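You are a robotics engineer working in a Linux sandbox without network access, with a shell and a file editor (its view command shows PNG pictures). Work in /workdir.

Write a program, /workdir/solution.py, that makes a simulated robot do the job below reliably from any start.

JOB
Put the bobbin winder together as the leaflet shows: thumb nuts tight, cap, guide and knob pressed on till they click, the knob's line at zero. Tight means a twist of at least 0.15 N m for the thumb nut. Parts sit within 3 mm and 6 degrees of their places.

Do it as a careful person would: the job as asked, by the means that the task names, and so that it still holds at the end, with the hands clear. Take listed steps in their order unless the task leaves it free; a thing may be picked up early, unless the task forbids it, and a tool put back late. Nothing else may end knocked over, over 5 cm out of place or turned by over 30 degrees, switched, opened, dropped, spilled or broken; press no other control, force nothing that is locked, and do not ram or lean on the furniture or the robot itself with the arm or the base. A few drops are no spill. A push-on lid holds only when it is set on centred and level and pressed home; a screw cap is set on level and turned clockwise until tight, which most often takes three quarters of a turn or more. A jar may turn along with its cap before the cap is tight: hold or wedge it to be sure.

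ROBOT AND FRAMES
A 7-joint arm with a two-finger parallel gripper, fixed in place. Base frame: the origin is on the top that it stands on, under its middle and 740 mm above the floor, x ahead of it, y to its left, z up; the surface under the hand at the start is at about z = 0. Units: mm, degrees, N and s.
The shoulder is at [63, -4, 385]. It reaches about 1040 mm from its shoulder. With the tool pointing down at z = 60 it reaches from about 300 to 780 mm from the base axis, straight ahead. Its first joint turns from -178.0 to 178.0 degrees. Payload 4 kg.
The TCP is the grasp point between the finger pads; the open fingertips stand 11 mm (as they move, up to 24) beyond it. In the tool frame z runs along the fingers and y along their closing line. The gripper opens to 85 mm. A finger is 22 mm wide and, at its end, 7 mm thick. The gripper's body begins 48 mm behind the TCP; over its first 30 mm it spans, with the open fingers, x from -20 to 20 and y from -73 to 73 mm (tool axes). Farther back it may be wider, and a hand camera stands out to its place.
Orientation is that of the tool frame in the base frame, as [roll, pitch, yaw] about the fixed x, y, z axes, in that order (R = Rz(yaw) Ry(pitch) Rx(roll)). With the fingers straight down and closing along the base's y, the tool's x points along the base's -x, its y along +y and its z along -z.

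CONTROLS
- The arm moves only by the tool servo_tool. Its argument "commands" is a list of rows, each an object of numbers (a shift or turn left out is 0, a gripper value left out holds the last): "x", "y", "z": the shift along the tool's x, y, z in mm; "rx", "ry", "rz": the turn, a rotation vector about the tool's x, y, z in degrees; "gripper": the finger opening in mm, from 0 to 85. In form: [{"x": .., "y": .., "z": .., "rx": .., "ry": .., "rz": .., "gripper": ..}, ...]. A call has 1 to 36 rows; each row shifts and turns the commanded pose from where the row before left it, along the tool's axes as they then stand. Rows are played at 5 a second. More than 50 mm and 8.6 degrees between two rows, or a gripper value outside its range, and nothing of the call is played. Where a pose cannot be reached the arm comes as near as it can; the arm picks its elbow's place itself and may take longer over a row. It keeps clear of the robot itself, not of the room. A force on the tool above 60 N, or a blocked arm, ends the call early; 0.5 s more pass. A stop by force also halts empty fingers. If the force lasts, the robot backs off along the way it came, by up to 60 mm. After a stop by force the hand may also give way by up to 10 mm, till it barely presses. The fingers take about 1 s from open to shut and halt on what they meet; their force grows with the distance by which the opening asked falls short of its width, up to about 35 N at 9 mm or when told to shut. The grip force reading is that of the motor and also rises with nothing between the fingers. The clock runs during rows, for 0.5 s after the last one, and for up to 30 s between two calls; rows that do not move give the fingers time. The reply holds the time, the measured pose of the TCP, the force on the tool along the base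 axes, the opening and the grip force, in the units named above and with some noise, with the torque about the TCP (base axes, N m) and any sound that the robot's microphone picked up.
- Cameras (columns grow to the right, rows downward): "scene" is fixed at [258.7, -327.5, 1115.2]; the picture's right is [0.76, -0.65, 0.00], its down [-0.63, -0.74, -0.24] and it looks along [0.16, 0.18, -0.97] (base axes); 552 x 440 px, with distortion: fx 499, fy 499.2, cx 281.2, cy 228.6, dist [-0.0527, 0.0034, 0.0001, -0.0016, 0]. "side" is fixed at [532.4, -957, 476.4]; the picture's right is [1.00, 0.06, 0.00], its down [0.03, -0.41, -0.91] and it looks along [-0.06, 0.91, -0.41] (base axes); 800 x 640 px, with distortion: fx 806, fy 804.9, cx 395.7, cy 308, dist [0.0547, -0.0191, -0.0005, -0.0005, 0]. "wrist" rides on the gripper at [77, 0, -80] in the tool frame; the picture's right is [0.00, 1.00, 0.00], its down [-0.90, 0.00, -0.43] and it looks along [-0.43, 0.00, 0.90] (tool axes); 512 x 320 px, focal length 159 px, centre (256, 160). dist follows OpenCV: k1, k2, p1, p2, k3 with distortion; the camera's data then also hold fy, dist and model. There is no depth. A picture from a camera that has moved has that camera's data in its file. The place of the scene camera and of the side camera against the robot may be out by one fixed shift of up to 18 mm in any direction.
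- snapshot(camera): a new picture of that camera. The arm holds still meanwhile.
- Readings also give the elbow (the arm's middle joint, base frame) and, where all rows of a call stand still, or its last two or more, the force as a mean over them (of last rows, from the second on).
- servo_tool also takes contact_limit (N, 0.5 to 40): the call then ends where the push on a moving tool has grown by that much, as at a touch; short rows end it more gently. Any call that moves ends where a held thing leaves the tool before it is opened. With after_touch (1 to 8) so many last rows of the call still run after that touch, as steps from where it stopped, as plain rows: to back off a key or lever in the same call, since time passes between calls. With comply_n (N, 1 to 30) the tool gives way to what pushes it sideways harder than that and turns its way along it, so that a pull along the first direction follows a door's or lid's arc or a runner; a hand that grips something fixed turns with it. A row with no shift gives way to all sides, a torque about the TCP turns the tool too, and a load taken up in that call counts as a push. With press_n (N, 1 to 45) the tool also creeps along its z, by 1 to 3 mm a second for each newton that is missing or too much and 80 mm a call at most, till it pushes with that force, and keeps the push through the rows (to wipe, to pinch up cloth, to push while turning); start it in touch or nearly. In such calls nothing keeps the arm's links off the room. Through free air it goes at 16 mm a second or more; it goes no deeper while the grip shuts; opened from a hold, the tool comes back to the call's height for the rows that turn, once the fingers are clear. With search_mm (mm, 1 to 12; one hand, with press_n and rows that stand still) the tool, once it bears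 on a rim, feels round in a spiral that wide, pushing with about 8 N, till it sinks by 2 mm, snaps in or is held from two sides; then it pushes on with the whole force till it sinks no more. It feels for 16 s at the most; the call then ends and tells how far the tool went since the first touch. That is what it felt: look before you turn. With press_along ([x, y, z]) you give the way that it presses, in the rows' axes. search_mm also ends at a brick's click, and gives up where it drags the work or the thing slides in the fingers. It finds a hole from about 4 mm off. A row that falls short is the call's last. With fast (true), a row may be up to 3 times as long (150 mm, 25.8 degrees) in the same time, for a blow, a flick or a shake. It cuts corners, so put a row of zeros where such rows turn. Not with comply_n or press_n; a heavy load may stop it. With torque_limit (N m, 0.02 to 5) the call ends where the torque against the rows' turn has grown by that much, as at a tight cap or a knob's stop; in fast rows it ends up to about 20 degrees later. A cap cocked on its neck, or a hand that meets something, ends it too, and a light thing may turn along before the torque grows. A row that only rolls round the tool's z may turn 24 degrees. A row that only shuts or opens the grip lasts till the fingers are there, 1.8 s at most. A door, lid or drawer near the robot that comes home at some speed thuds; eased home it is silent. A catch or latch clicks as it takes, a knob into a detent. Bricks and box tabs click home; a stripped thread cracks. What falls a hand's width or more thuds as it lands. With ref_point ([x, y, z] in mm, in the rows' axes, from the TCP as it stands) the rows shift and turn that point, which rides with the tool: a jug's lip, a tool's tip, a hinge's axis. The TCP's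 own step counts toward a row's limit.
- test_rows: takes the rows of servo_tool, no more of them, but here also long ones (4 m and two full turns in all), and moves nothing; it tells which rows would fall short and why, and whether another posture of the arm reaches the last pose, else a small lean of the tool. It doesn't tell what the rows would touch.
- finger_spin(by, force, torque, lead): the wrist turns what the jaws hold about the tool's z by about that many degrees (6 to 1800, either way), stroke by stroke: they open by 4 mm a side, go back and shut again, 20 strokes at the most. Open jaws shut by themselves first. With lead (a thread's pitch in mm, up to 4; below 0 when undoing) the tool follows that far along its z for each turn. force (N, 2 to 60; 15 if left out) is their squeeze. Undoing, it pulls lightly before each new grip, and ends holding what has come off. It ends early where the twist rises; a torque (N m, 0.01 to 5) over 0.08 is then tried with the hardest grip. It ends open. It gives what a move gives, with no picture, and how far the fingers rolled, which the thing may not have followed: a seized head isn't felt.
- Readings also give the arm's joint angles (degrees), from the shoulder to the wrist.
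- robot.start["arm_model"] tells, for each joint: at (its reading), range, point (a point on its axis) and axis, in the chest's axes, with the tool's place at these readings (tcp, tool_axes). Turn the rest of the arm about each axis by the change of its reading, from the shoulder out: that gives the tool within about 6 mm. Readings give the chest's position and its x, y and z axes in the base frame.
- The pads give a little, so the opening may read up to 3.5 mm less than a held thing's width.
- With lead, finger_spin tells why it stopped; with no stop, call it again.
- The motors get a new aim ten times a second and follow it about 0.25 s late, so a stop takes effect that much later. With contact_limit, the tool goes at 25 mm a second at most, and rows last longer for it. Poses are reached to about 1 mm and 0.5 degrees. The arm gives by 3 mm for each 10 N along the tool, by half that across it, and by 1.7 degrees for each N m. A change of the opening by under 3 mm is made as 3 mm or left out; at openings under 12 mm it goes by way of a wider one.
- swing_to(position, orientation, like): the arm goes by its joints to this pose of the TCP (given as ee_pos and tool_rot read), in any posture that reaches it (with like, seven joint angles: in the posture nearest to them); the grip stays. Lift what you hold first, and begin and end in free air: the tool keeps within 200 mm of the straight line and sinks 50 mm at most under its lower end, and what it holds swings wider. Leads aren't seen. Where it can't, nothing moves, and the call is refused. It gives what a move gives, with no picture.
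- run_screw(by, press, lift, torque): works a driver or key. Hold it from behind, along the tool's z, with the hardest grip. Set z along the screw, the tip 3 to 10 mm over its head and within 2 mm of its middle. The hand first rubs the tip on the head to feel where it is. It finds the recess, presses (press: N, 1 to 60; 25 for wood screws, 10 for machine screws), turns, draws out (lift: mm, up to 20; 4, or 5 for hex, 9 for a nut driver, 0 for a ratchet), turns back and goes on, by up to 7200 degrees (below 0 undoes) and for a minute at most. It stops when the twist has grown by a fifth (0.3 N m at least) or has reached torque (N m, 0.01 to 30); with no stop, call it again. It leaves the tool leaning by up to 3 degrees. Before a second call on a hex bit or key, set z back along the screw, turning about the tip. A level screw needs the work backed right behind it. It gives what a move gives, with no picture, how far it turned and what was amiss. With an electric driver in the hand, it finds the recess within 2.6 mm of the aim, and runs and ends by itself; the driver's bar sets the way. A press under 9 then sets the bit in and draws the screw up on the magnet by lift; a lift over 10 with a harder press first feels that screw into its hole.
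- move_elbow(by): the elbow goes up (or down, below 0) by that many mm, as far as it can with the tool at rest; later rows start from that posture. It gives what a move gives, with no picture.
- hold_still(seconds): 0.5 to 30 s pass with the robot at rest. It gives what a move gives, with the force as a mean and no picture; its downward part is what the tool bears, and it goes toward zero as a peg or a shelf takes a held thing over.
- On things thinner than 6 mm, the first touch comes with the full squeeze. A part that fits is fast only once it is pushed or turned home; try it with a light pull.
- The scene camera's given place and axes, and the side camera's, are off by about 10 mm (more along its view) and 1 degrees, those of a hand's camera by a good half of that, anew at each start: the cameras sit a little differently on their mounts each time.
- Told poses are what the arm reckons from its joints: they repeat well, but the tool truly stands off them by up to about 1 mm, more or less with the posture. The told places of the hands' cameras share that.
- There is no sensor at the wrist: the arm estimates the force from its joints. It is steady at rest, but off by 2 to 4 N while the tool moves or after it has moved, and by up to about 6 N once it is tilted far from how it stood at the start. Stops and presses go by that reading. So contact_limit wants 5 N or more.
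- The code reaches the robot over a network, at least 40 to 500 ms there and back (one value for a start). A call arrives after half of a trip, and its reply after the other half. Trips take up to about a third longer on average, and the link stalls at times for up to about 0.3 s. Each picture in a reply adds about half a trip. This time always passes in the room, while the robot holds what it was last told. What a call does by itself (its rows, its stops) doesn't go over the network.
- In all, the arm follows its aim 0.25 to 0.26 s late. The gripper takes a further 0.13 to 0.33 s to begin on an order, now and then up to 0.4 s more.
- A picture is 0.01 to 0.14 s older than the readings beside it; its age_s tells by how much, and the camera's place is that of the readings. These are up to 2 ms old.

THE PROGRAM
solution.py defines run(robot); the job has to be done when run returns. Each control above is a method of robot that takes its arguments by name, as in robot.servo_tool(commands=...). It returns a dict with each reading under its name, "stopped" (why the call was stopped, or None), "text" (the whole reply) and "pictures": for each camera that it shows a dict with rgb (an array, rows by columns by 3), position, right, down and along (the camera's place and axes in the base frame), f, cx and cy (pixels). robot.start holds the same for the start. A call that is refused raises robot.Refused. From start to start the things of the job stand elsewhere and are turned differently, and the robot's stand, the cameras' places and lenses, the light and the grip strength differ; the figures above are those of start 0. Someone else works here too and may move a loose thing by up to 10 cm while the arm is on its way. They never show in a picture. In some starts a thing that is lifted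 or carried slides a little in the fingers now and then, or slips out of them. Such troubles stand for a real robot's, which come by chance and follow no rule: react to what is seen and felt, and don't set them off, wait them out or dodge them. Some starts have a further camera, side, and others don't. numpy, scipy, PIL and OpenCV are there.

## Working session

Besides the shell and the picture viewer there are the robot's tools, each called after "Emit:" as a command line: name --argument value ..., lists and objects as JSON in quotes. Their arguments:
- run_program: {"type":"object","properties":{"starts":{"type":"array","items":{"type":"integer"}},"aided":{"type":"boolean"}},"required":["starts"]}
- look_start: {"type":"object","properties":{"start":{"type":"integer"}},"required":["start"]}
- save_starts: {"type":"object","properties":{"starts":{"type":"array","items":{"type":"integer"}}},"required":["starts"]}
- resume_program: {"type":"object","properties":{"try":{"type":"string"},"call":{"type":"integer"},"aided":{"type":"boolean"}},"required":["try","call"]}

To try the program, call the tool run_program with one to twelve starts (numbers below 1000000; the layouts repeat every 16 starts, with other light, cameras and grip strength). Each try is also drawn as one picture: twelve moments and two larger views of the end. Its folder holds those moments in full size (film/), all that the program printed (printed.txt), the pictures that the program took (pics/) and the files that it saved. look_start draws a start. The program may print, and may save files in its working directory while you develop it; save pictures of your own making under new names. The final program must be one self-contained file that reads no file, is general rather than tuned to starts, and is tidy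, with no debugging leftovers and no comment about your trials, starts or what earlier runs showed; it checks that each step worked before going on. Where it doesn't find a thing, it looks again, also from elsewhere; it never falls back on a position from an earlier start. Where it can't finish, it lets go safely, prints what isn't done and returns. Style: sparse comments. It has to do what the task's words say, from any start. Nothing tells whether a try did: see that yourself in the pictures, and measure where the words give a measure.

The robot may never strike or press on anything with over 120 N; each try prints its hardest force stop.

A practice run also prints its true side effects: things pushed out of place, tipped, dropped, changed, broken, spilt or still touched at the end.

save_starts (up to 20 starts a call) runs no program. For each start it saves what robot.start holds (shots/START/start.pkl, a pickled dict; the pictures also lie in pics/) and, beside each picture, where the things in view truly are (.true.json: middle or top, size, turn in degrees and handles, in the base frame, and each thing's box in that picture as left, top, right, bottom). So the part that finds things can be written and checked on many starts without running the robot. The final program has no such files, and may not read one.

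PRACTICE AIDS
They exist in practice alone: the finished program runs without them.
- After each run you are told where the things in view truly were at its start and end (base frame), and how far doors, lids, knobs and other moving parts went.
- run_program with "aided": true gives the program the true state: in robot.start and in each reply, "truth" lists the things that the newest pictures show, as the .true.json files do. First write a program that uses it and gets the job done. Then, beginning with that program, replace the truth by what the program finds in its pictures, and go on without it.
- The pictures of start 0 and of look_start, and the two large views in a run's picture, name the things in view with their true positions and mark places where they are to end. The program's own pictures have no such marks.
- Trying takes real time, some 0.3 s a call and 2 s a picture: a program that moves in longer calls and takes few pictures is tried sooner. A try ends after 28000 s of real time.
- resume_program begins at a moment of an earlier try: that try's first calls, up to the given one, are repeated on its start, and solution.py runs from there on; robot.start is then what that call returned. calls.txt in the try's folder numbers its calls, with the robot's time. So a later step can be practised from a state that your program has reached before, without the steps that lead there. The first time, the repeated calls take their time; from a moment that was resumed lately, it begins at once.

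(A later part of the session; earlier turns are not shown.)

```bash
cd /workdir; ls; wc -l src/*.py; cat src/a_base.py src/b_shapes.py
```

```text
__pycache__
ba.py
ba0.pkl
dev.py
mont.py
pics
rc.py
runs
shots
solution.py
src
start0
sv.pkl
t1.py
t10.py
t11.py
t12.py
t13.py
t2.py
t3.py
t4.py
t5.py
t6.py
t7.py
t8.py
t9.py
tr.py
v
x_survey.py
xl.py
   64 src/a_base.py
  130 src/b_shapes.py
  125 src/c_models.py
  200 src/d_vision.py
  219 src/e_finding.py
  239 src/f_arm.py
   82 src/g_bench.py
 1059 total
"""Assembles the bobbin winder in the order of its leaflet.

Parts are found by fitting their outlines to the hand camera's pictures. Lengths are in mm, angles
in degrees, and poses are 4 x 4 matrices in the base frame unless their name says otherwise.
"""
import copy
import itertools

import cv2
import numpy as np
from scipy.optimize import least_squares, linear_sum_assignment
from scipy.spatial.transform import Rotation

UP = np.array([0.0, 0.0, 1.0])
inv = np.linalg.inv
norm = np.linalg.norm


class Trouble(Exception):
    """A step did not work out."""


def turn(vector):
    return Rotation.from_rotvec(np.radians(vector)).as_matrix()


def turn_of(matrix):
    return Rotation.from_matrix(matrix[:3, :3]).as_rotvec(degrees=True)


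def frame(position=(0, 0, 0), rotation=None, yaw=0.0):
    pose = np.eye(4)
    pose[:3, :3] = turn([0, 0, yaw]) if rotation is None else rotation
    pose[:3, 3] = position
    return pose


def shifted(pose, by):
    return frame(pose[:3, 3] + by, pose[:3, :3])


def nudged(pose, step):
    return frame(pose[:3, 3] + step[:3], turn(step[3:]) @ pose[:3, :3])


def apply(pose, points):
    return np.asarray(points, float) @ pose[:3, :3].T + pose[:3, 3]


def heading(vector):
    return np.degrees(np.arctan2(vector[1], vector[0]))


def wrap(angle):
    return (angle + 180) % 360 - 180


def lean_of(pose):
    return np.degrees(np.arccos(np.clip(pose[2, 2], -1, 1)))


def pointing_down(yaw, tilt=0.0):
    """Tool axes with the camera toward yaw, leaning about the closing line; tilt > 0 lifts it."""
    return turn([0, 0, yaw]) @ np.diag([1.0, -1.0, -1.0]) @ turn([0, tilt, 0])
# ---------------------------------------------------------------- shapes

class Piece:
    """A convex solid between two level rings. edges: 'all', 'outline', 'top outline' or 'none'."""

    def __init__(self, low, high, smooth, edges):
        self.low, self.high, self.smooth, self.edges = low, high, smooth, edges
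        sides = np.cross(np.roll(low + high, -1, 0) - low - high, high - low)
        self.normals = np.vstack([sides / norm(sides, axis=1)[:, None], -UP, UP])
        self.offsets = (self.normals * np.vstack([low, low[0], high[0]])).sum(1)
        self.middle = (low + high).mean(0) / 2
        self.radius = norm(np.vstack([low, high]) - self.middle, axis=1).max()
        self.above = self.below = None

    def segments(self, eye):
        """The edges that show from eye, as starts, ends and whether they lie on the outline."""
        front = self.normals @ eye > self.offsets
        side, before = front[:-2], np.roll(front[:-2], 1)
        top = (self.above.normals @ eye > self.above.offsets)[:-2] if self.above else front[-1]
        sharp = self.edges == 'all'
        groups = [(self.high, np.roll(self.high, -1, 0), side, top, sharp and not self.above),
                  (self.low, self.high, side, before, sharp and not self.smooth),
                  (self.low, np.roll(self.low, -1, 0), side, front[-2], sharp)]
        count = {'none': 0, 'top outline': 1}.get(self.edges, 2 if self.below else 3)
        for start, end, a, b, creases in groups[:count]:
            keep = (a | b) if creases else (a ^ b)
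            yield start[keep], end[keep], (a ^ b)[keep]


def circle(radius, z, at=(0, 0), sides=32):
    angles = np.arange(sides) * 2 * np.pi / sides
    return np.c_[at[0] + radius * np.cos(angles), at[1] + radius * np.sin(angles), np.full(sides, z)]


def rectangle(x0, x1, y0, y1, z):
    return np.array([[x0, y0, z], [x1, y0, z], [x1, y1, z], [x0, y1, z]], float)


def lathe(*profile, at=(0, 0), edges='outline'):
    """A turned solid from (radius, height) pairs, bottom first."""
    pieces = [Piece(circle(r0, z0, at), circle(r1, z1, at), True, edges)
              for (r0, z0), (r1, z1) in zip(profile, profile[1:]) if z1 > z0]
    for lower, upper in zip(pieces, pieces[1:]):
        if np.allclose(lower.high, upper.low):
            lower.above, upper.below = upper, lower
    return pieces


def box(x0, x1, y0, y1, z0, z1, edges='all'):
    return [Piece(rectangle(x0, x1, y0, y1, z0), rectangle(x0, x1, y0, y1, z1), False, edges)]


def along(starts, ends, spacing):
    """Evenly spread points on segments, with the segment that each lies on."""
    lengths = norm(ends - starts, axis=1)
    total = np.cumsum(lengths)
    marks = np.arange(spacing / 2, total[-1], spacing) if len(total) else np.zeros(0)
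    index = np.searchsorted(total, marks)
    share = 1 - (total[index] - marks) / lengths[index]
    return starts[index] + share[:, None] * (ends - starts)[index], index


class Shape:
    """Convex pieces, and closed lines such as the rims of holes on their faces."""

    def __init__(self, pieces, marks=(), spacing=4.0):
        self.pieces, self.marks, self.spacing = pieces, list(marks), spacing
        self.corners = np.vstack([ring for p in pieces for ring in (p.low, p.high)])
        self.middle = (self.corners.min(0) + self.corners.max(0)) / 2
        self.radius = norm(self.corners - self.middle, axis=1).max()
        self.bounds = np.array([[*piece.middle, piece.radius] for piece in pieces])
        self._skin = None

    def contour(self, eye, spacing):
        groups = [g for piece in self.pieces for g in piece.segments(eye)]
        groups += [(m, np.roll(m, -1, 0), np.zeros(len(m), bool)) for m in self.marks]
        starts, ends, outline = (np.concatenate(column) for column in zip(*groups))
        points, index = along(starts, ends, spacing)
        tangents = (ends - starts)[index]
        return points, tangents / norm(tangents, axis=1)[:, None], outline[index]

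    def hides(self, eye, points, shrink):
        """Which points the shape hides from eye."""
        hidden = np.zeros(len(points), bool)
        rays = points - eye
        lengths = norm(rays, axis=1)[:, None]
        middles, radii = self.bounds[:, :3] - eye, self.bounds[:, 3] - min(shrink, 0)
        ahead = np.clip(rays @ middles.T / lengths, 0, lengths)
        close = (middles ** 2).sum(1) - 2 * ahead * (rays @ middles.T) / lengths + ahead ** 2 < radii ** 2
        for number in np.nonzero(close.any(0))[0]:
            piece, near = self.pieces[number], np.nonzero(close[:, number] & ~hidden)[0]
            rate = rays[near] @ piece.normals.T
            cut = (piece.offsets - shrink - piece.normals @ eye) / np.where(rate == 0, 1e-9, rate)
            enter = np.where(rate < 0, cut, 0).max(1)
            hidden[near] = enter < np.minimum(np.where(rate >= 0, cut, 1).min(1), 1)
        return hidden

    def skin(self):
        """Points spread over the surface, for checks of clearance."""
        if self._skin is None:
            points = []
            for p in self.pieces:
                centre = p.high.mean(0)
                rings = [p.low + (p.high - p.low) * s for s in self._steps(norm(p.high[0] - p.low[0]))]
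                rings += [p.high + (centre - p.high) * s for s in self._steps(norm(p.high[0] - centre))[1:-1]]
                points += [along(r, np.roll(r, -1, 0), self.spacing)[0] for r in rings]
                points += [] if p.smooth else [p.low, p.high]
            self._skin = np.vstack(points)
        return self._skin

    def _steps(self, length):
        return np.linspace(0, 1, int(length / self.spacing) + 2)


def fingertip(gap):
    """How far the fingertips stand beyond the TCP at this opening."""
    return np.sqrt(57.1 ** 2 - (gap / 2 - 4.9) ** 2) - 32.2


def hand_boxes(gap):
    """Fingers first, then linkage, body and cameras, as x0, x1, y0, y1, z0, z1 in the tool frame."""
    tip, y, wide = fingertip(gap), gap / 2, 58 + 0.18 * gap
    side = [(-11, 11, y, y + 7, tip - 38, tip), (-9, 9, y + 6, y + 14, tip - 44, tip - 6),
            (-14, 14, y + 1, y + 27, tip - 58, tip - 39),
            (-19, 19, min(y - 2, 10), max(y + 29, wide - 9), -66, tip - 52)]
    boxes = [b for x0, x1, y0, y1, z0, z1 in side
             for b in ((x0, x1, y0, y1, z0, z1), (x0, x1, -y1, -y0, z0, z1))]
    return np.array(boxes + [(-20, 20, -22, 22, -70, -48), (-21, 21, -wide, wide, -98, -62),
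                             (-38, 38, -40, 40, -200, -88), (-57, -36, -22, 22, -124, -77),
                             (36, 99, -14, 14, -122, -79), (30, 85, -48, 48, -168, -130)], float)
```

```bash
cd /workdir; cat src/c_models.py src/d_vision.py
```

```text
# ---------------------------------------------------------------- the winder and its surroundings

DECK = 54.0
STUD, SPINDLE, PIVOT = (7.9, -36.0), (93.9, -38.0), (100.0, 36.0)
GUIDE_PIN, KNOB_PIN, CONE_PIN, SOCKET = (37.9, 32.0), (-72.1, -38.0), (-92.1, 32.0), (-27.1, 32.0)


def pin(at, radius, foot, top):
    return lathe((radius, foot), (radius, top - 0.6 * radius), (0.55 * radius, top), at=at)


def square(half, z, at=(0, 0)):
    return rectangle(at[0] - half, at[0] + half, at[1] - half, at[1] + half, z)


def post(half, z0, z1, at=(0, 0), edges='all'):
    return [Piece(square(half, z0, at), square(half, z1, at), False, edges)]


def ring(radius, height, bore, edges='all'):
    return Shape(lathe((radius, 0), (radius, height), edges=edges), [circle(bore, height)])


def turned(*profile, bore):
    return Shape(lathe(*profile), [circle(bore, profile[-1][1])])


HOUSING = Shape(
    box(-129.5, 129.5, -69.5, 69.5, 0, 51.8, 'top outline') + box(-127, 127, -67, 67, 50, 53.8, 'none')
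    + post(11.85, DECK, 77.1, SOCKET) + box(90.4, 109.6, 4.5, 47.5, DECK, 63.2)
    + pin(CONE_PIN, 3.85, DECK, 116.1) + pin(STUD, 2.7, DECK, 104) + pin(SPINDLE, 2.7, DECK, 84.3)
    + pin(PIVOT, 2.7, 63.2, 86.1) + pin((100, 12), 1.4, 63.2, 69.6)
    + [piece for at in (GUIDE_PIN, KNOB_PIN)
       for piece in pin(at, 2.7, DECK, 65.6) + lathe((6.3, DECK), (6.3, 55.1), at=at)],
    [square(6.2, 77.1, SOCKET)], spacing=5)

PEGS = {'disc': (170, 50), 'washer': (230, 110)}
RACK = Shape(box(-24.5, 254.5, -32, 32, 0, 12.5) + post(13, 12.5, 35.5)
             + [p for x in (50, 110, 170, 230) for p in lathe((5, 12.5), (5, 23.5), at=(x, 0), edges='none')],
             [square(8.4, 35.5)], spacing=6)
FULL_RACK = Shape(RACK.pieces + [piece for name, radius in (('disc', 14.5), ('washer', 12.1)) for x in PEGS[name]
                                 for piece in lathe((radius, 24), (radius, 27), at=(x, 0))])


LEAFLET_SLOPE = 150 / 265
LEAFLET = Shape([Piece(rectangle(-210.5, 210.5, 3, 5, 4), rectangle(-210.5, 210.5, 150, 152, 265), False, 'outline'),
                 Piece(rectangle(-211, 211, 4, 192, 0), rectangle(-211, 211, 151, 154, 264), False, 'none')], spacing=12)
STAND = Shape(box(-90, 125, -130, 215, 66, 102) + lathe((112, 0), (112, 66))
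              + lathe((55, 102), (55, 440), at=(60, 0)) + lathe((45, 102), (45, 800), at=(-50, 175)), spacing=8)


class Kind:
    """A sort of part, standing on z = 0 of its frame.

    period: the turn about z that leaves it the same, 0 if any does. sides: the directions along
    which the fingers may close, None for any. reach: how far below its top the fingertips go.
    """

    def __init__(self, name, colour, shape, width, period=0, sides=None, reach=25.0, flips=False):
        self.name, self.colour, self.shape, self.width = name, colour, shape, width
        self.period, self.sides, self.reach, self.flips = period, sides, reach, flips
        self.height = shape.corners[:, 2].max()
        core = max(shape.pieces, key=lambda piece: np.ptp(np.vstack([piece.low, piece.high]), axis=0).prod())
        self.centre = core.middle
        self.core = np.vstack([core.middle + (np.vstack([core.low, core.high]) - core.middle) * s for s in (0.5, 0.75)])
        self.stances = {'upright': np.eye(3)}
        if not flips:
            self.stances['inverted'] = turn([180, 0, 0])
        if self.height > 0.4 * width:
            self.stances['lying'] = min((turn([0, angle, 0]) for angle in np.arange(80, 100.1, 0.5)),
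                                        key=lambda rotation: self.resting(rotation)[2, 3] + (rotation @ self.centre)[2])

    def resting(self, rotation, at=(0, 0, 0)):
        """The pose, so turned, with its centre over a point and its lowest corner level with it."""
        offset = np.r_[(rotation @ self.centre)[:2], (self.shape.corners @ rotation[2]).min()]
        return frame(np.asarray(at) - offset, rotation)

    def flipped(self, pose):
        return pose @ frame(self.height * UP, turn([180, 0, 0]))


NOSE = np.array([[37.2, -7.3, 0], [51.5, -2.8, 0], [51.5, 2.8, 0], [37.2, 7.3, 0]])
WIRE = [piece for s in (1, -1) for piece in box(*sorted((11 * s, 59 * s)), -1.5, 1.5, 21.5, 24.5, 'outline')
        + lathe((7.5, 21.5), (7.5, 24.5), at=(66 * s, 0))]
KINDS = {kind.name: kind for kind in (
    Kind('base', 'green', ring(16.35, 9.5, 3.1), 33, flips=True),
    Kind('washer', 'red', ring(12.1, 3, 4, 'outline'), 25, flips=True),
    Kind('disc', 'grey', ring(14.5, 3, 3.8, 'outline'), 30, flips=True),
    Kind('spring', 'black', turned((10, 0), (10, 2), (9, 2), (9, 13.8), (10, 13.8), (10, 15.8), bore=3.7), 20,
         flips=True),
    Kind('nut', 'yellow', turned((7.4, 0), (7.4, 4.3), (12.1, 4.3), (12.1, 12.9), (11, 13.8), bore=3), 24.5),
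    Kind('collar', 'black', ring(14.15, 9.7, 3.1), 29, flips=True),
    Kind('bobbin', 'grey', turned((12.7, 0), (12.7, 0.8), (5, 0.8), (5, 10.1), (12.7, 10.1), (12.7, 10.9), bore=3.1),
         25, flips=True),
    Kind('cap', 'blue', turned((7.75, 0), (7.75, 12.7), (5.6, 16), bore=5.55), 16),
    Kind('lever', 'red', Shape(box(-10.8, 37.2, -7.85, 7.85, 0, 9.8) + [Piece(NOSE + 2.3 * UP, NOSE + 7.7 * UP, False, 'all')],
                               [circle(3.3, 9.8), circle(2.3, 9.8, (24, 0))]), 16, 360, (90, 270), flips=True),
    Kind('guide', 'white', Shape(lathe((7.3, 0), (7.3, 14.6), (5.1, 18.4), (7.3, 22.1), (7.3, 25.4), (5, 27.2)),
                                 [circle(2.7, 0)]), 15, reach=22),
    Kind('knob', 'black', Shape(lathe((14.25, 0), (14.25, 16), (13.3, 17.6)), [rectangle(1, 13, -1.6, 1.6, 17.9)]),
         28.5, 360),
    Kind('pad', 'grey', ring(26.7, 8.5, 3.9), 54, flips=True),
    Kind('holder', 'yellow', turned((13.25, 0), (10.8, 41.5), bore=4.2), 24),
    Kind('cone', 'purple', turned((26.3, 0), (26.3, 7.5), (23.9, 7.5), (19.7, 81.7), (14.3, 88.6), (11.2, 88.6),
                                  (10.75, 100), bore=8), 41, reach=45),
    Kind('mast', 'grey', Shape(post(5.9, 0, 150)), 12, 90, (0, 90, 180, 270), reach=30, flips=True),
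    Kind('bar', 'green', Shape(post(10.85, 0, 26.6) + WIRE), 22, 180, (90, 270), reach=20))}


class Step:
    """Where a part goes in the housing's frame; entry is the top of the pin or socket that takes it."""

    def __init__(self, name, at, seat, entry, fit='loose', yaw=0.0):
        self.kind, self.entry, self.fit = KINDS[name], entry, fit
        self.seat = frame([*at, seat], yaw=yaw)


STEPS = [Step('base', STUD, 54, 104), Step('washer', STUD, 64, 104), Step('disc', STUD, 67, 104),
         Step('disc', STUD, 70, 104), Step('washer', STUD, 73, 104), Step('spring', STUD, 76, 104),
         Step('nut', STUD, 92, 104, 'screw'),
         Step('collar', SPINDLE, 54, 84.3), Step('bobbin', SPINDLE, 64, 84.3), Step('cap', SPINDLE, 75, 84.3, 'click'),
         Step('lever', PIVOT, 63.2, 86.1, yaw=-90), Step('nut', PIVOT, 73.2, 86.1, 'screw'),
         Step('guide', GUIDE_PIN, 55.1, 65.6, 'click'), Step('knob', KNOB_PIN, 55.1, 65.6, 'click', yaw=180),
         Step('pad', CONE_PIN, 54, 116.1), Step('holder', CONE_PIN, 63, 116.1), Step('cone', CONE_PIN, 63, 116.1),
         Step('mast', SOCKET, 54, 77.1), Step('bar', SOCKET, 186, 204)]
# ---------------------------------------------------------------- pictures

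def camera_pose(picture):
    axes = np.stack([picture['right'], picture['down'], picture['along']], 1)
    return frame(picture['position'], Rotation.from_matrix(axes).as_matrix())


def sample(image, pixels, border=cv2.BORDER_REPLICATE):
    flat = pixels.reshape(-1, 2).astype(np.float32)
    width = 1024
    grid = np.resize(flat, (len(flat) // width + 1, width, 2))
    values = cv2.remap(image, grid, None, cv2.INTER_LINEAR, borderMode=border)
    return values.reshape(-1, *image.shape[2:])[:len(flat)].reshape(pixels.shape[:-1] + image.shape[2:])


def tint_of(rgb):
    """Red and blue against green, which light and shade leave nearly alone."""
    logs = np.log(cv2.GaussianBlur(np.asarray(rgb)[..., :3].astype(np.float32), (0, 0), 0.8) + 8)
    return np.stack([logs[..., 0] - logs[..., 1], logs[..., 2] - logs[..., 1]], -1)


class View:
    """A picture from the hand's camera; tints are taken against that of the bench."""

    def __init__(self, picture, mount, tool, gap, wood):
        self.told = camera_pose(picture)
        self.pose = self.told @ mount
        self.tool, self.gap = tool, gap
        self.focal, self.centre = picture['f'], np.array([picture['cx'], picture['cy']]) - 0.5
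        self.rgb = np.asarray(picture['rgb'])[..., :3].astype(np.float32)
        self.size = np.array(self.rgb.shape[1::-1])
        self.smooth = cv2.GaussianBlur(self.rgb, (0, 0), 0.5)
        self.tint, self.light = tint_of(self.rgb) - np.float32(wood), self.smooth.mean(-1)
        deeper, across = self.tint @ np.float32([0.45, -0.89]), self.tint @ np.float32([0.89, 0.45])
        self.wood = np.hypot(np.where(deeper > 0, deeper / 0.19, deeper / 0.11), across / 0.095) < 1
        self.colours = {}
        self.hand = Shape([piece for bounds in hand_boxes(gap)[:10] for piece in box(*bounds)])
        self.covered = cv2.dilate(self.mask([(self.hand, tool)]), np.ones((5, 5))) > 0

    def mask(self, things):
        image = np.zeros(self.light.shape, np.uint8)
        for shape, pose in things:
            for piece in shape.pieces:
                corners = self.project(apply(pose, np.vstack([piece.low, piece.high])))
                cv2.fillConvexPoly(image, cv2.convexHull((corners * 8).round().astype(np.int32)), 1, shift=3)
        return image

    def coloured(self, name):
        if not self.colours:
            red, blue, wood = self.tint[..., 0], self.tint[..., 1], self.wood.astype(np.float32)
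            usual = np.median(self.light[self.wood]) if self.wood.any() else self.light.mean()
            near, weight = (cv2.blur(image, (41, 41)) for image in (self.light * wood, wood))
            light = self.light * (weight + 0.01) / (near + 0.01 * usual)
            plain = (blue > 0.13) & (blue < 0.45) & (red > -0.3) & (red < 0.1)
            self.colours = {'red': (red > 0.27) & (blue > -0.12), 'green': (red < -0.27) & (blue < 0.33),
                            'blue': (blue > 0.45) & (red < -0.12), 'purple': (blue > 0.42) & (red > -0.08),
                            'yellow': (blue < -0.27) | ((light > 1.3) & (blue < 0.1) & ~self.wood),
                            'black': plain & (light < 0.62), 'grey': plain & (light > 0.45),
                            'white': plain & (light > 0.85), 'plain': plain}
        return self.colours[name]

    def share(self, mask, points):
        return sample(mask.astype(np.float32), self.project(points)).mean()

    def moved(self, tool):
        """The same camera with the hand elsewhere, to tell what it would show."""
        view = copy.copy(self)
        view.pose, view.tool = tool @ inv(self.tool) @ self.pose, tool
        return view

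    @property
    def eye(self):
        return self.pose[:3, 3]

    def project(self, points):
        local = (points - self.eye) @ self.pose[:3, :3]
        return local[..., :2] / np.maximum(local[..., 2:], 1.0) * self.focal + self.centre

    def on_level(self, pixels, z):
        """Where the rays through these pixels meet the level z."""
        flat = (np.asarray(pixels, float) - self.centre) / self.focal
        rays = np.concatenate([flat, np.ones_like(flat[..., :1])], -1) @ self.pose[:3, :3].T
        return self.eye + rays * (z - self.eye[2]) / np.minimum(rays[..., 2:], -1e-3)

    def grain(self, point):
        """The size of a pixel at this point."""
        return max((point - self.eye) @ self.pose[:3, 2], 1.0) / self.focal

    def shows(self, points, others=(), border=3, shrink=-1.5):
        pixels = self.project(points)
        seen = ((pixels > border) & (pixels < self.size - 1 - border)).all(-1)
        columns, rows = pixels[seen].round().astype(int).T
        hand = [(self.hand, self.tool)] if self.covered[rows, columns].any() else []
        for shape, pose in [*hand, *others]:
            back, index = inv(pose), np.nonzero(seen)[0]
            if len(index):
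                seen[index] = ~shape.hides(apply(back, self.eye), apply(back, points[index]), shrink)
        return seen


class Outline:
    """The visible edges of a shape in one view."""

    def __init__(self, view, shape, pose, others=(), step=1.5):
        self.view = view
        eye = apply(inv(pose), view.eye)
        points, tangents, outer = shape.contour(eye, step * view.grain(apply(pose, shape.middle)))
        clear = ~shape.hides(eye, points, 0.12)
        points, tangents, outer = points[clear], tangents[clear], outer[clear]
        seen = view.shows(apply(pose, points), others)
        self.share = seen.mean() if len(seen) else 0.0
        self.points, self.outer = points[seen], outer[seen]
        run = self.pixels(pose, tangents[seen] * 0.1) - self.pixels(pose)
        self.normals = run[:, ::-1] * [1, -1] / np.maximum(norm(run, axis=1), 1e-9)[:, None]

    def pixels(self, pose, offset=0.0):
        return self.view.project(apply(pose, self.points + offset))

    def contrast(self, pixels, normals, half):
        a, b = (sample(self.view.smooth, pixels + s * normals) for s in (half, -half))
        return norm(a - b, axis=-1) / (2 * half) / (norm(a + b, axis=-1) / 2 + 40)

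    def strength(self, poses, half):
        """For each pose, how well edges in the picture back each point up, summed."""
        points = np.einsum('kij,nj->kni', poses[:, :3, :3], self.points) + poses[:, None, :3, 3]
        value = self.contrast(self.view.project(points), self.normals, half)
        return (value / (value + 0.054 / half)).sum(1)

    def find(self, pose, reach):
        """The nearest strong edge across each point: its pixel and a weight, 0 where there is none."""
        offsets = np.arange(-reach - 0.5, reach + 0.51, 0.25)
        base = self.pixels(pose)
        normals = self.normals[:, None]
        value = self.contrast(base[:, None] + offsets[:, None] * normals, normals, 0.6)
        middle = value[:, 2:-2]
        peaks = (middle >= value[:, 1:-3]) & (middle >= value[:, 3:-1]) & (middle > 0.025)
        liked = peaks * middle * np.exp(-(offsets[2:-2] / reach) ** 2)
        rows, best = np.arange(len(base)), liked.argmax(1) + 2
        left, top, right = (value[rows, best + k] for k in (-2, 0, 2))
        fine = np.clip(0.25 * (right - left) / np.maximum(2 * top - left - right, 1e-6), -0.3, 0.3)
        weight = (liked.max(1) > 0) * top / (top + 0.06)
        return base + (offsets[best] + fine)[:, None] * self.normals, weight

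    def misses(self, pose, targets):
        return ((self.pixels(pose) - targets) * self.normals).sum(1)


def outlines(views, shape, pose, others=(), step=1.5):
    found = [Outline(view, shape, pose, others, step) for view in views]
    return [outline for outline in found if len(outline.points) >= 4]


def best_shift(views, shape, pose, shifts, others=(), step=2.5, half=0.9):
    """The shift that lays the shape's edges best on those of the pictures, and its score."""
    lines = outlines(views, shape, pose, others, step)
    if not lines:
        return pose, 0.0
    poses = np.repeat(pose[None], len(shifts), 0)
    poses[:, :3, 3] += shifts
    score = sum(line.strength(poses, half) for line in lines) / sum(len(line.points) for line in lines)
    return poses[score.argmax()], score.max()


def level_grid(reach, step):
    ticks = np.arange(-(reach // step), reach // step + 1) * step
    return np.array([(x, y, 0) for x in ticks for y in ticks if np.hypot(x, y) <= reach + 1e-6])


def refine(views, shape, pose, slack, others=(), reaches=(2.5, 1.5, 1, 1), axes=np.eye(3), step=1.5,
           pivot=(0, 0, 0)):
    """Fits the pose to the pictures' edges; slack is the leeway of its six freedoms along axes.

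    Returns the pose and the share of the edges that were found where they should be.
    """
    basis = np.kron(np.eye(2), axes) * np.asarray(slack, float)
    start, back = pose @ frame(pivot), inv(frame(pivot))
    state, quality, lines = np.zeros(6), 0.0, []
    for number, reach in enumerate(reaches):
        if number < 2:
            lines = outlines(views, shape, pose, others, step)
        if not lines:
            break
        targets, weights = zip(*(line.find(pose, reach) for line in lines))
        weight = np.concatenate(weights)

        def misses(values):
            moved = nudged(start, basis @ values) @ back
            return np.concatenate([line.misses(moved, t) for line, t in zip(lines, targets)])

        miss = misses(state)
        slope = np.stack([(misses(state + d) - miss) / 0.01 if s else 0 * miss
                          for d, s in zip(np.eye(6) * 0.01, slack)], 1)
        change = np.zeros(6)
        for _ in range(4):
            w = 2 * weight / (1 + ((miss + slope @ change) / (0.35 * reach)) ** 2)
            change = -np.linalg.solve(slope.T @ (w[:, None] * slope) + np.eye(6), slope.T @ (w * miss) + state)
        state = state + change
        pose = nudged(start, basis @ state) @ back
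        quality = np.mean(np.minimum(weight / 0.5, 1) * np.exp(-((miss + slope @ change) / 0.7) ** 2))
    return pose, quality
```

```bash
cd /workdir; cat src/e_finding.py
```

```text
# ---------------------------------------------------------------- finding things

def wood_tint(tint):
    """The commonest tint that could be the bench's."""
    edges = [np.arange(0.1, 0.42, 0.01), np.arange(-0.58, -0.22, 0.01)]
    counts = np.histogram2d(tint[..., 0].ravel(), tint[..., 1].ravel(), edges)[0]
    counts = cv2.GaussianBlur(counts, (0, 0), 1.5, borderType=cv2.BORDER_CONSTANT)
    peaks = np.argwhere((counts == cv2.dilate(counts, np.ones((7, 7)))) & (counts > 0.25 * counts.max()))
    tints = peaks * 0.01 + [0.105, -0.575]
    return tints[np.argmin(tints[:, 1] - 0.5 * tints[:, 0])]


def wood_seen(view):
    """Points on the rim of the bench top as far as this view shows it."""
    mask = cv2.erode((view.wood & ~view.covered).astype(np.uint8), np.ones((3, 3)))
    rims = [c[:, 0] for c in cv2.findContours(mask, cv2.RETR_EXTERNAL, cv2.CHAIN_APPROX_NONE)[0]
            if cv2.contourArea(c) > 1500]
    points = view.on_level(np.vstack(rims + [np.zeros((0, 2))]), 0)
    return points[norm(points - view.eye, axis=1) < 3 * view.eye[2], :2]


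def hull(points):
    return cv2.convexHull(np.asarray(points, np.float32))[:, 0].astype(float)


def sides_of(polygon):
    """Outward normals and offsets of a convex polygon."""
    run = np.roll(polygon, -1, 0) - polygon
    normals = run[:, ::-1] * [1, -1] / norm(run, axis=1)[:, None]
    return normals, (normals * polygon).sum(1)


def inside(polygon, points):
    """How deep the points lie inside a convex polygon."""
    normals, offsets = sides_of(polygon)
    return (offsets - points[..., :2] @ normals.T).min(-1)


class Plan:
    """What the views say about a level grid over the bench."""

    def __init__(self, views, bench, cell):
        self.views, self.cell, self.corner = views, cell, bench.min(0) - 60
        xs, ys = (np.arange(a, b + 60, cell) for a, b in zip(self.corner, bench.max(0)))
        self.points = np.stack([*np.meshgrid(xs, ys), np.zeros((len(ys), len(xs)))], -1)

    def share(self, test, z):
        """In what share of the views each cell at this height passes the test."""
        hits = seen = 0
        for view in self.views:
            layers = (np.dstack([test(view), np.ones_like(view.wood)]) & ~view.covered[..., None]).astype(np.float32)
            values = sample(layers, view.project(self.points + z * UP), cv2.BORDER_CONSTANT)
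            hits, seen = hits + values[..., 0], seen + values[..., 1]
        return hits / (seen + 0.05)

    def match(self, layers, span, yaws, count=1):
        """The best poses for a pattern; layers are maps with the zones of the pattern that they should fill."""
        ticks = np.arange(-(span // self.cell), span // self.cell + 1) * self.cell
        x, y = np.meshgrid(ticks, ticks)
        found = []
        for yaw in yaws:
            c, s = np.cos(np.radians(yaw)), np.sin(np.radians(yaw))
            score = 1
            for values, zone in layers:
                kernel = zone(c * x + s * y, c * y - s * x).astype(np.float32)
                score = score * cv2.filter2D(values.astype(np.float32), -1, kernel / kernel.sum(),
                                             borderType=cv2.BORDER_CONSTANT)
            best = np.unravel_index(score.argmax(), score.shape)
            found.append((score[best], frame(self.points[best], yaw=yaw)))
        return sorted(found, key=lambda entry: -entry[0])[:count]


def is_pale(view):
    return (norm(view.tint - [-0.14, 0.22], axis=-1) < 0.17) & (view.light > 45) & ~view.wood


def find_housing(views, bench):
    plan = Plan(views, bench, 5)
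    bare = np.minimum(plan.share(lambda view: view.wood, 30) * 2, 1)
    body = plan.share(lambda view: is_pale(view) | view.coloured('green'), 45)

    def beyond(x, y):
        return np.maximum(abs(x) - 130, abs(y) - 70)

    score, pose = plan.match([(body, lambda x, y: beyond(x, y) < 0),
                              (bare, lambda x, y: abs(beyond(x, y) - 15) < 12)], 190, range(0, 180, 3))[0]
    green = cv2.GaussianBlur(plan.share(lambda view: view.coloured('green'), 65), (0, 0), 3)

    def greenness(option):
        spots = apply(option, [[*SOCKET, 0], [100, 26, 0]])[:, :2]
        return sample(green, (spots - plan.corner) / plan.cell).sum()

    return max((pose, pose @ frame(yaw=180)), key=greenness) if score > 0.3 else None


def find_leaflet(views, bench, housing):
    plan = Plan(views, bench, 8)
    bare = np.minimum(plan.share(lambda view: view.wood, 0) * 2, 1)
    bare[norm((plan.points - housing[:3, 3])[..., :2], axis=-1) < 110] = 1
    low, high = (plan.share(is_pale, z) for z in (30, 170))
    foot = (1 - bare) * (inside(bench, plan.points) > 60)
    score, pose = plan.match([(foot, lambda x, y: (abs(x) < 205) & (abs(y - 14) < 14)),
                              (bare, lambda x, y: ((abs(x) < 245) & (abs(y + 14) < 14))
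                               | ((abs(abs(x) - 232) < 14) & (abs(y) < 30))),
                              (low, lambda x, y: (abs(x) < 205) & (abs(y - 30 * LEAFLET_SLOPE) < 8)),
                              (high, lambda x, y: (abs(x) < 205) & (abs(y - 170 * LEAFLET_SLOPE) < 8))],
                             260, range(0, 360, 3))[0]
    return refine(views, LEAFLET, pose, (15, 15, 0, 0, 0, 3), reaches=(6, 4, 3, 2), step=5)[0] if score > 0.1 else None


def calibrate(views, housing, mount):
    """Where the camera truly sits on the hand, from views of the housing taken with different turns."""
    for reach in (24, 4):
        shifts = np.vstack([level_grid(reach, reach / 7) + z * UP for z in np.linspace(-0.6, 0.6, 5) * reach])
        sightings = []
        for view in views:
            pose = best_shift([view], HOUSING, housing, shifts, half=max(reach / 6 / view.grain(housing[:3, 3]), 0.9))[0]
            pose, quality = refine([view], HOUSING, pose, (5, 5, 8, 0.6, 0.6, 2), reaches=(4, 3, 2, 1.5, 1, 1))
            if quality > 0.4 and Outline(view, HOUSING, pose).share > 0.55:
                sightings.append((view.told, inv(view.pose) @ pose, view.grain(pose[:3, 3])))
        if len(sightings) < 3:
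            return None

        def misses(values):
            back = inv(nudged(housing, values[6:]) @ frame(DECK * UP))
            offs = [back @ told @ nudged(np.eye(4), values[:6]) @ seen @ frame(DECK * UP) for told, seen, _ in sightings]
            pose = nudged(housing, values[6:])
            return np.concatenate([np.r_[off[:3, 3] / [0.25, 0.25, 0.4], turn_of(off) / [0.15, 0.15, 0.1]] / grain
                                   for off, (_, _, grain) in zip(offs, sightings)]
                                  + [values[:6] / [10, 10, 10, 0.7, 0.7, 0.7], [pose[2, 3] / 0.4], pose[2, :2] / 0.002])

        values = least_squares(misses, np.r_[mount[:3, 3], turn_of(mount), np.zeros(6)], loss='soft_l1').x
        mount, housing = nudged(np.eye(4), values[:6]), nudged(housing, values[6:])
        for view in views:
            view.pose = view.told @ mount
    return mount, frame(housing[:3, 3], yaw=heading(housing[:, 0]))


def find_rack(views, bench, others):
    plan = Plan(views, bench, 4)

    def over(name):
        return lambda x, y: np.hypot(abs(x + 140 - np.mean(PEGS[name])) - 60, y) < 11

    board = plan.share(lambda view: view.tint[..., 0] > 0.06, 12)
    score, pose = plan.match([(plan.share(lambda view: view.coloured('red'), 26), over('washer')),
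                              (plan.share(lambda view: view.coloured('grey'), 26), over('disc')),
                              (board, lambda x, y: (abs(x + 25) < 135) & (abs(abs(y) - 23) < 7))],
                             165, range(0, 360, 3))[0]
    if score < 0.02:
        return None
    return refine(views, FULL_RACK, pose @ frame([-140, 0, 0]), (4, 4, 0, 0, 0, 2), others, (2.5, 2, 1.5, 1), step=2.5)[0]


def blobs(view, known, bench):
    """Colours and middles of the patches on the bench that no known thing explains."""
    free = (cv2.dilate(view.mask(known), np.ones((5, 5))) == 0) & ~view.covered
    for colour in ('purple', 'red', 'green', 'blue', 'yellow', 'plain'):
        mask = (view.coloured(colour) & free).astype(np.uint8)
        mask = cv2.morphologyEx(cv2.morphologyEx(mask, cv2.MORPH_CLOSE, np.ones((2, 2))), cv2.MORPH_OPEN, np.ones((3, 3)))
        free &= cv2.dilate(mask, np.ones((5, 5))) == 0
        _, _, stats, middles = cv2.connectedComponentsWithStats(mask)
        for area, middle in zip(stats[1:, 4], middles[1:]):
            point = view.on_level(middle, 8)
            area = area * view.grain(point) ** 2 * (view.pose[:3, 2] @ (point - view.eye)) / norm(point - view.eye)
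            if inside(bench, point) > 8 and norm(point - view.eye) < 2.2 * view.eye[2] and 60 < area < 7000:
                yield colour, middle, area


def judge(views, kind, pose, others, slack=(2, 2, 0.5, 0, 0, 8)):
    """Fits a resting part to the views; returns a score from 0 to 1 and the pose."""
    core = apply(pose, kind.core)
    views = [view for view in views if view.shows(core, others, shrink=0).mean() > 0.6]
    finest = min((view.grain(core[0]) for view in views), default=0)
    views = sorted((v for v in views if v.grain(core[0]) < 1.6 * finest), key=lambda v: v.grain(core[0]))[:4]
    if not views:
        return 0.0, pose
    round_and_upright = not kind.period and abs(pose[2, 2]) > 0.99
    slack = (*slack[:5], 0 if round_and_upright else slack[5])
    pose, quality = refine(views, kind.shape, pose, slack, others, (2, 1.5, 1, 1), pivot=kind.centre)
    tone = np.mean([view.share(view.coloured(kind.colour), apply(pose, kind.core)) for view in views])
    return quality * min(1.0, 0.15 + tone / 0.6), pose


def identify(view, views, colour, pixel, area, others, level=0.0):
    """The kinds that a patch could be, each with its best score and pose."""
    options = {}
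    for kind in KINDS.values():
        if kind.colour != colour and not (colour == 'plain' and kind.colour in ('black', 'grey', 'white')):
            continue
        for stance, rotation in kind.stances.items():
            if kind.name == 'mast' and stance != 'lying':
                continue
            period = (180 if kind.flips else 360) if stance == 'lying' else kind.period
            guesses = []
            for yaw in np.arange(0, max(period, 1), 15):
                pose = kind.resting(turn([0, 0, yaw]) @ rotation, level * UP)
                centre = apply(pose, kind.centre)
                pose = shifted(pose, view.on_level(pixel, centre[2]) - centre)
                if yaw == 0 and not fits_patch(view, kind, pose, area):
                    break
                grain = view.grain(apply(pose, kind.centre))
                guesses.append(best_shift([view], kind.shape, pose, level_grid(max(2 * grain, 3), max(0.7 * grain, 1))))
            usual = stance == ('lying' if kind.name == 'guide' else 'upright')
            for pose, _ in sorted(guesses, key=lambda guess: -guess[1])[:2]:
                score, pose = judge(views, kind, pose, others)
                score *= 1 if usual else 0.85
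                if score > options.get(kind, (0.1,))[0]:
                    options[kind] = score, pose
    return options


def fits_patch(view, kind, pose, area):
    """Whether the part, so placed, is about the size and the shade of the patch."""
    core = apply(pose, kind.core)
    ray = core.mean(0) - view.eye
    size = cv2.contourArea(cv2.convexHull(view.project(core).astype(np.float32))) / 0.75 ** 2
    size *= view.grain(core.mean(0)) ** 2 * (view.pose[:3, 2] @ ray) / norm(ray)
    return 0.25 < area / size < (9 if kind.name == 'bobbin' else 3)
```

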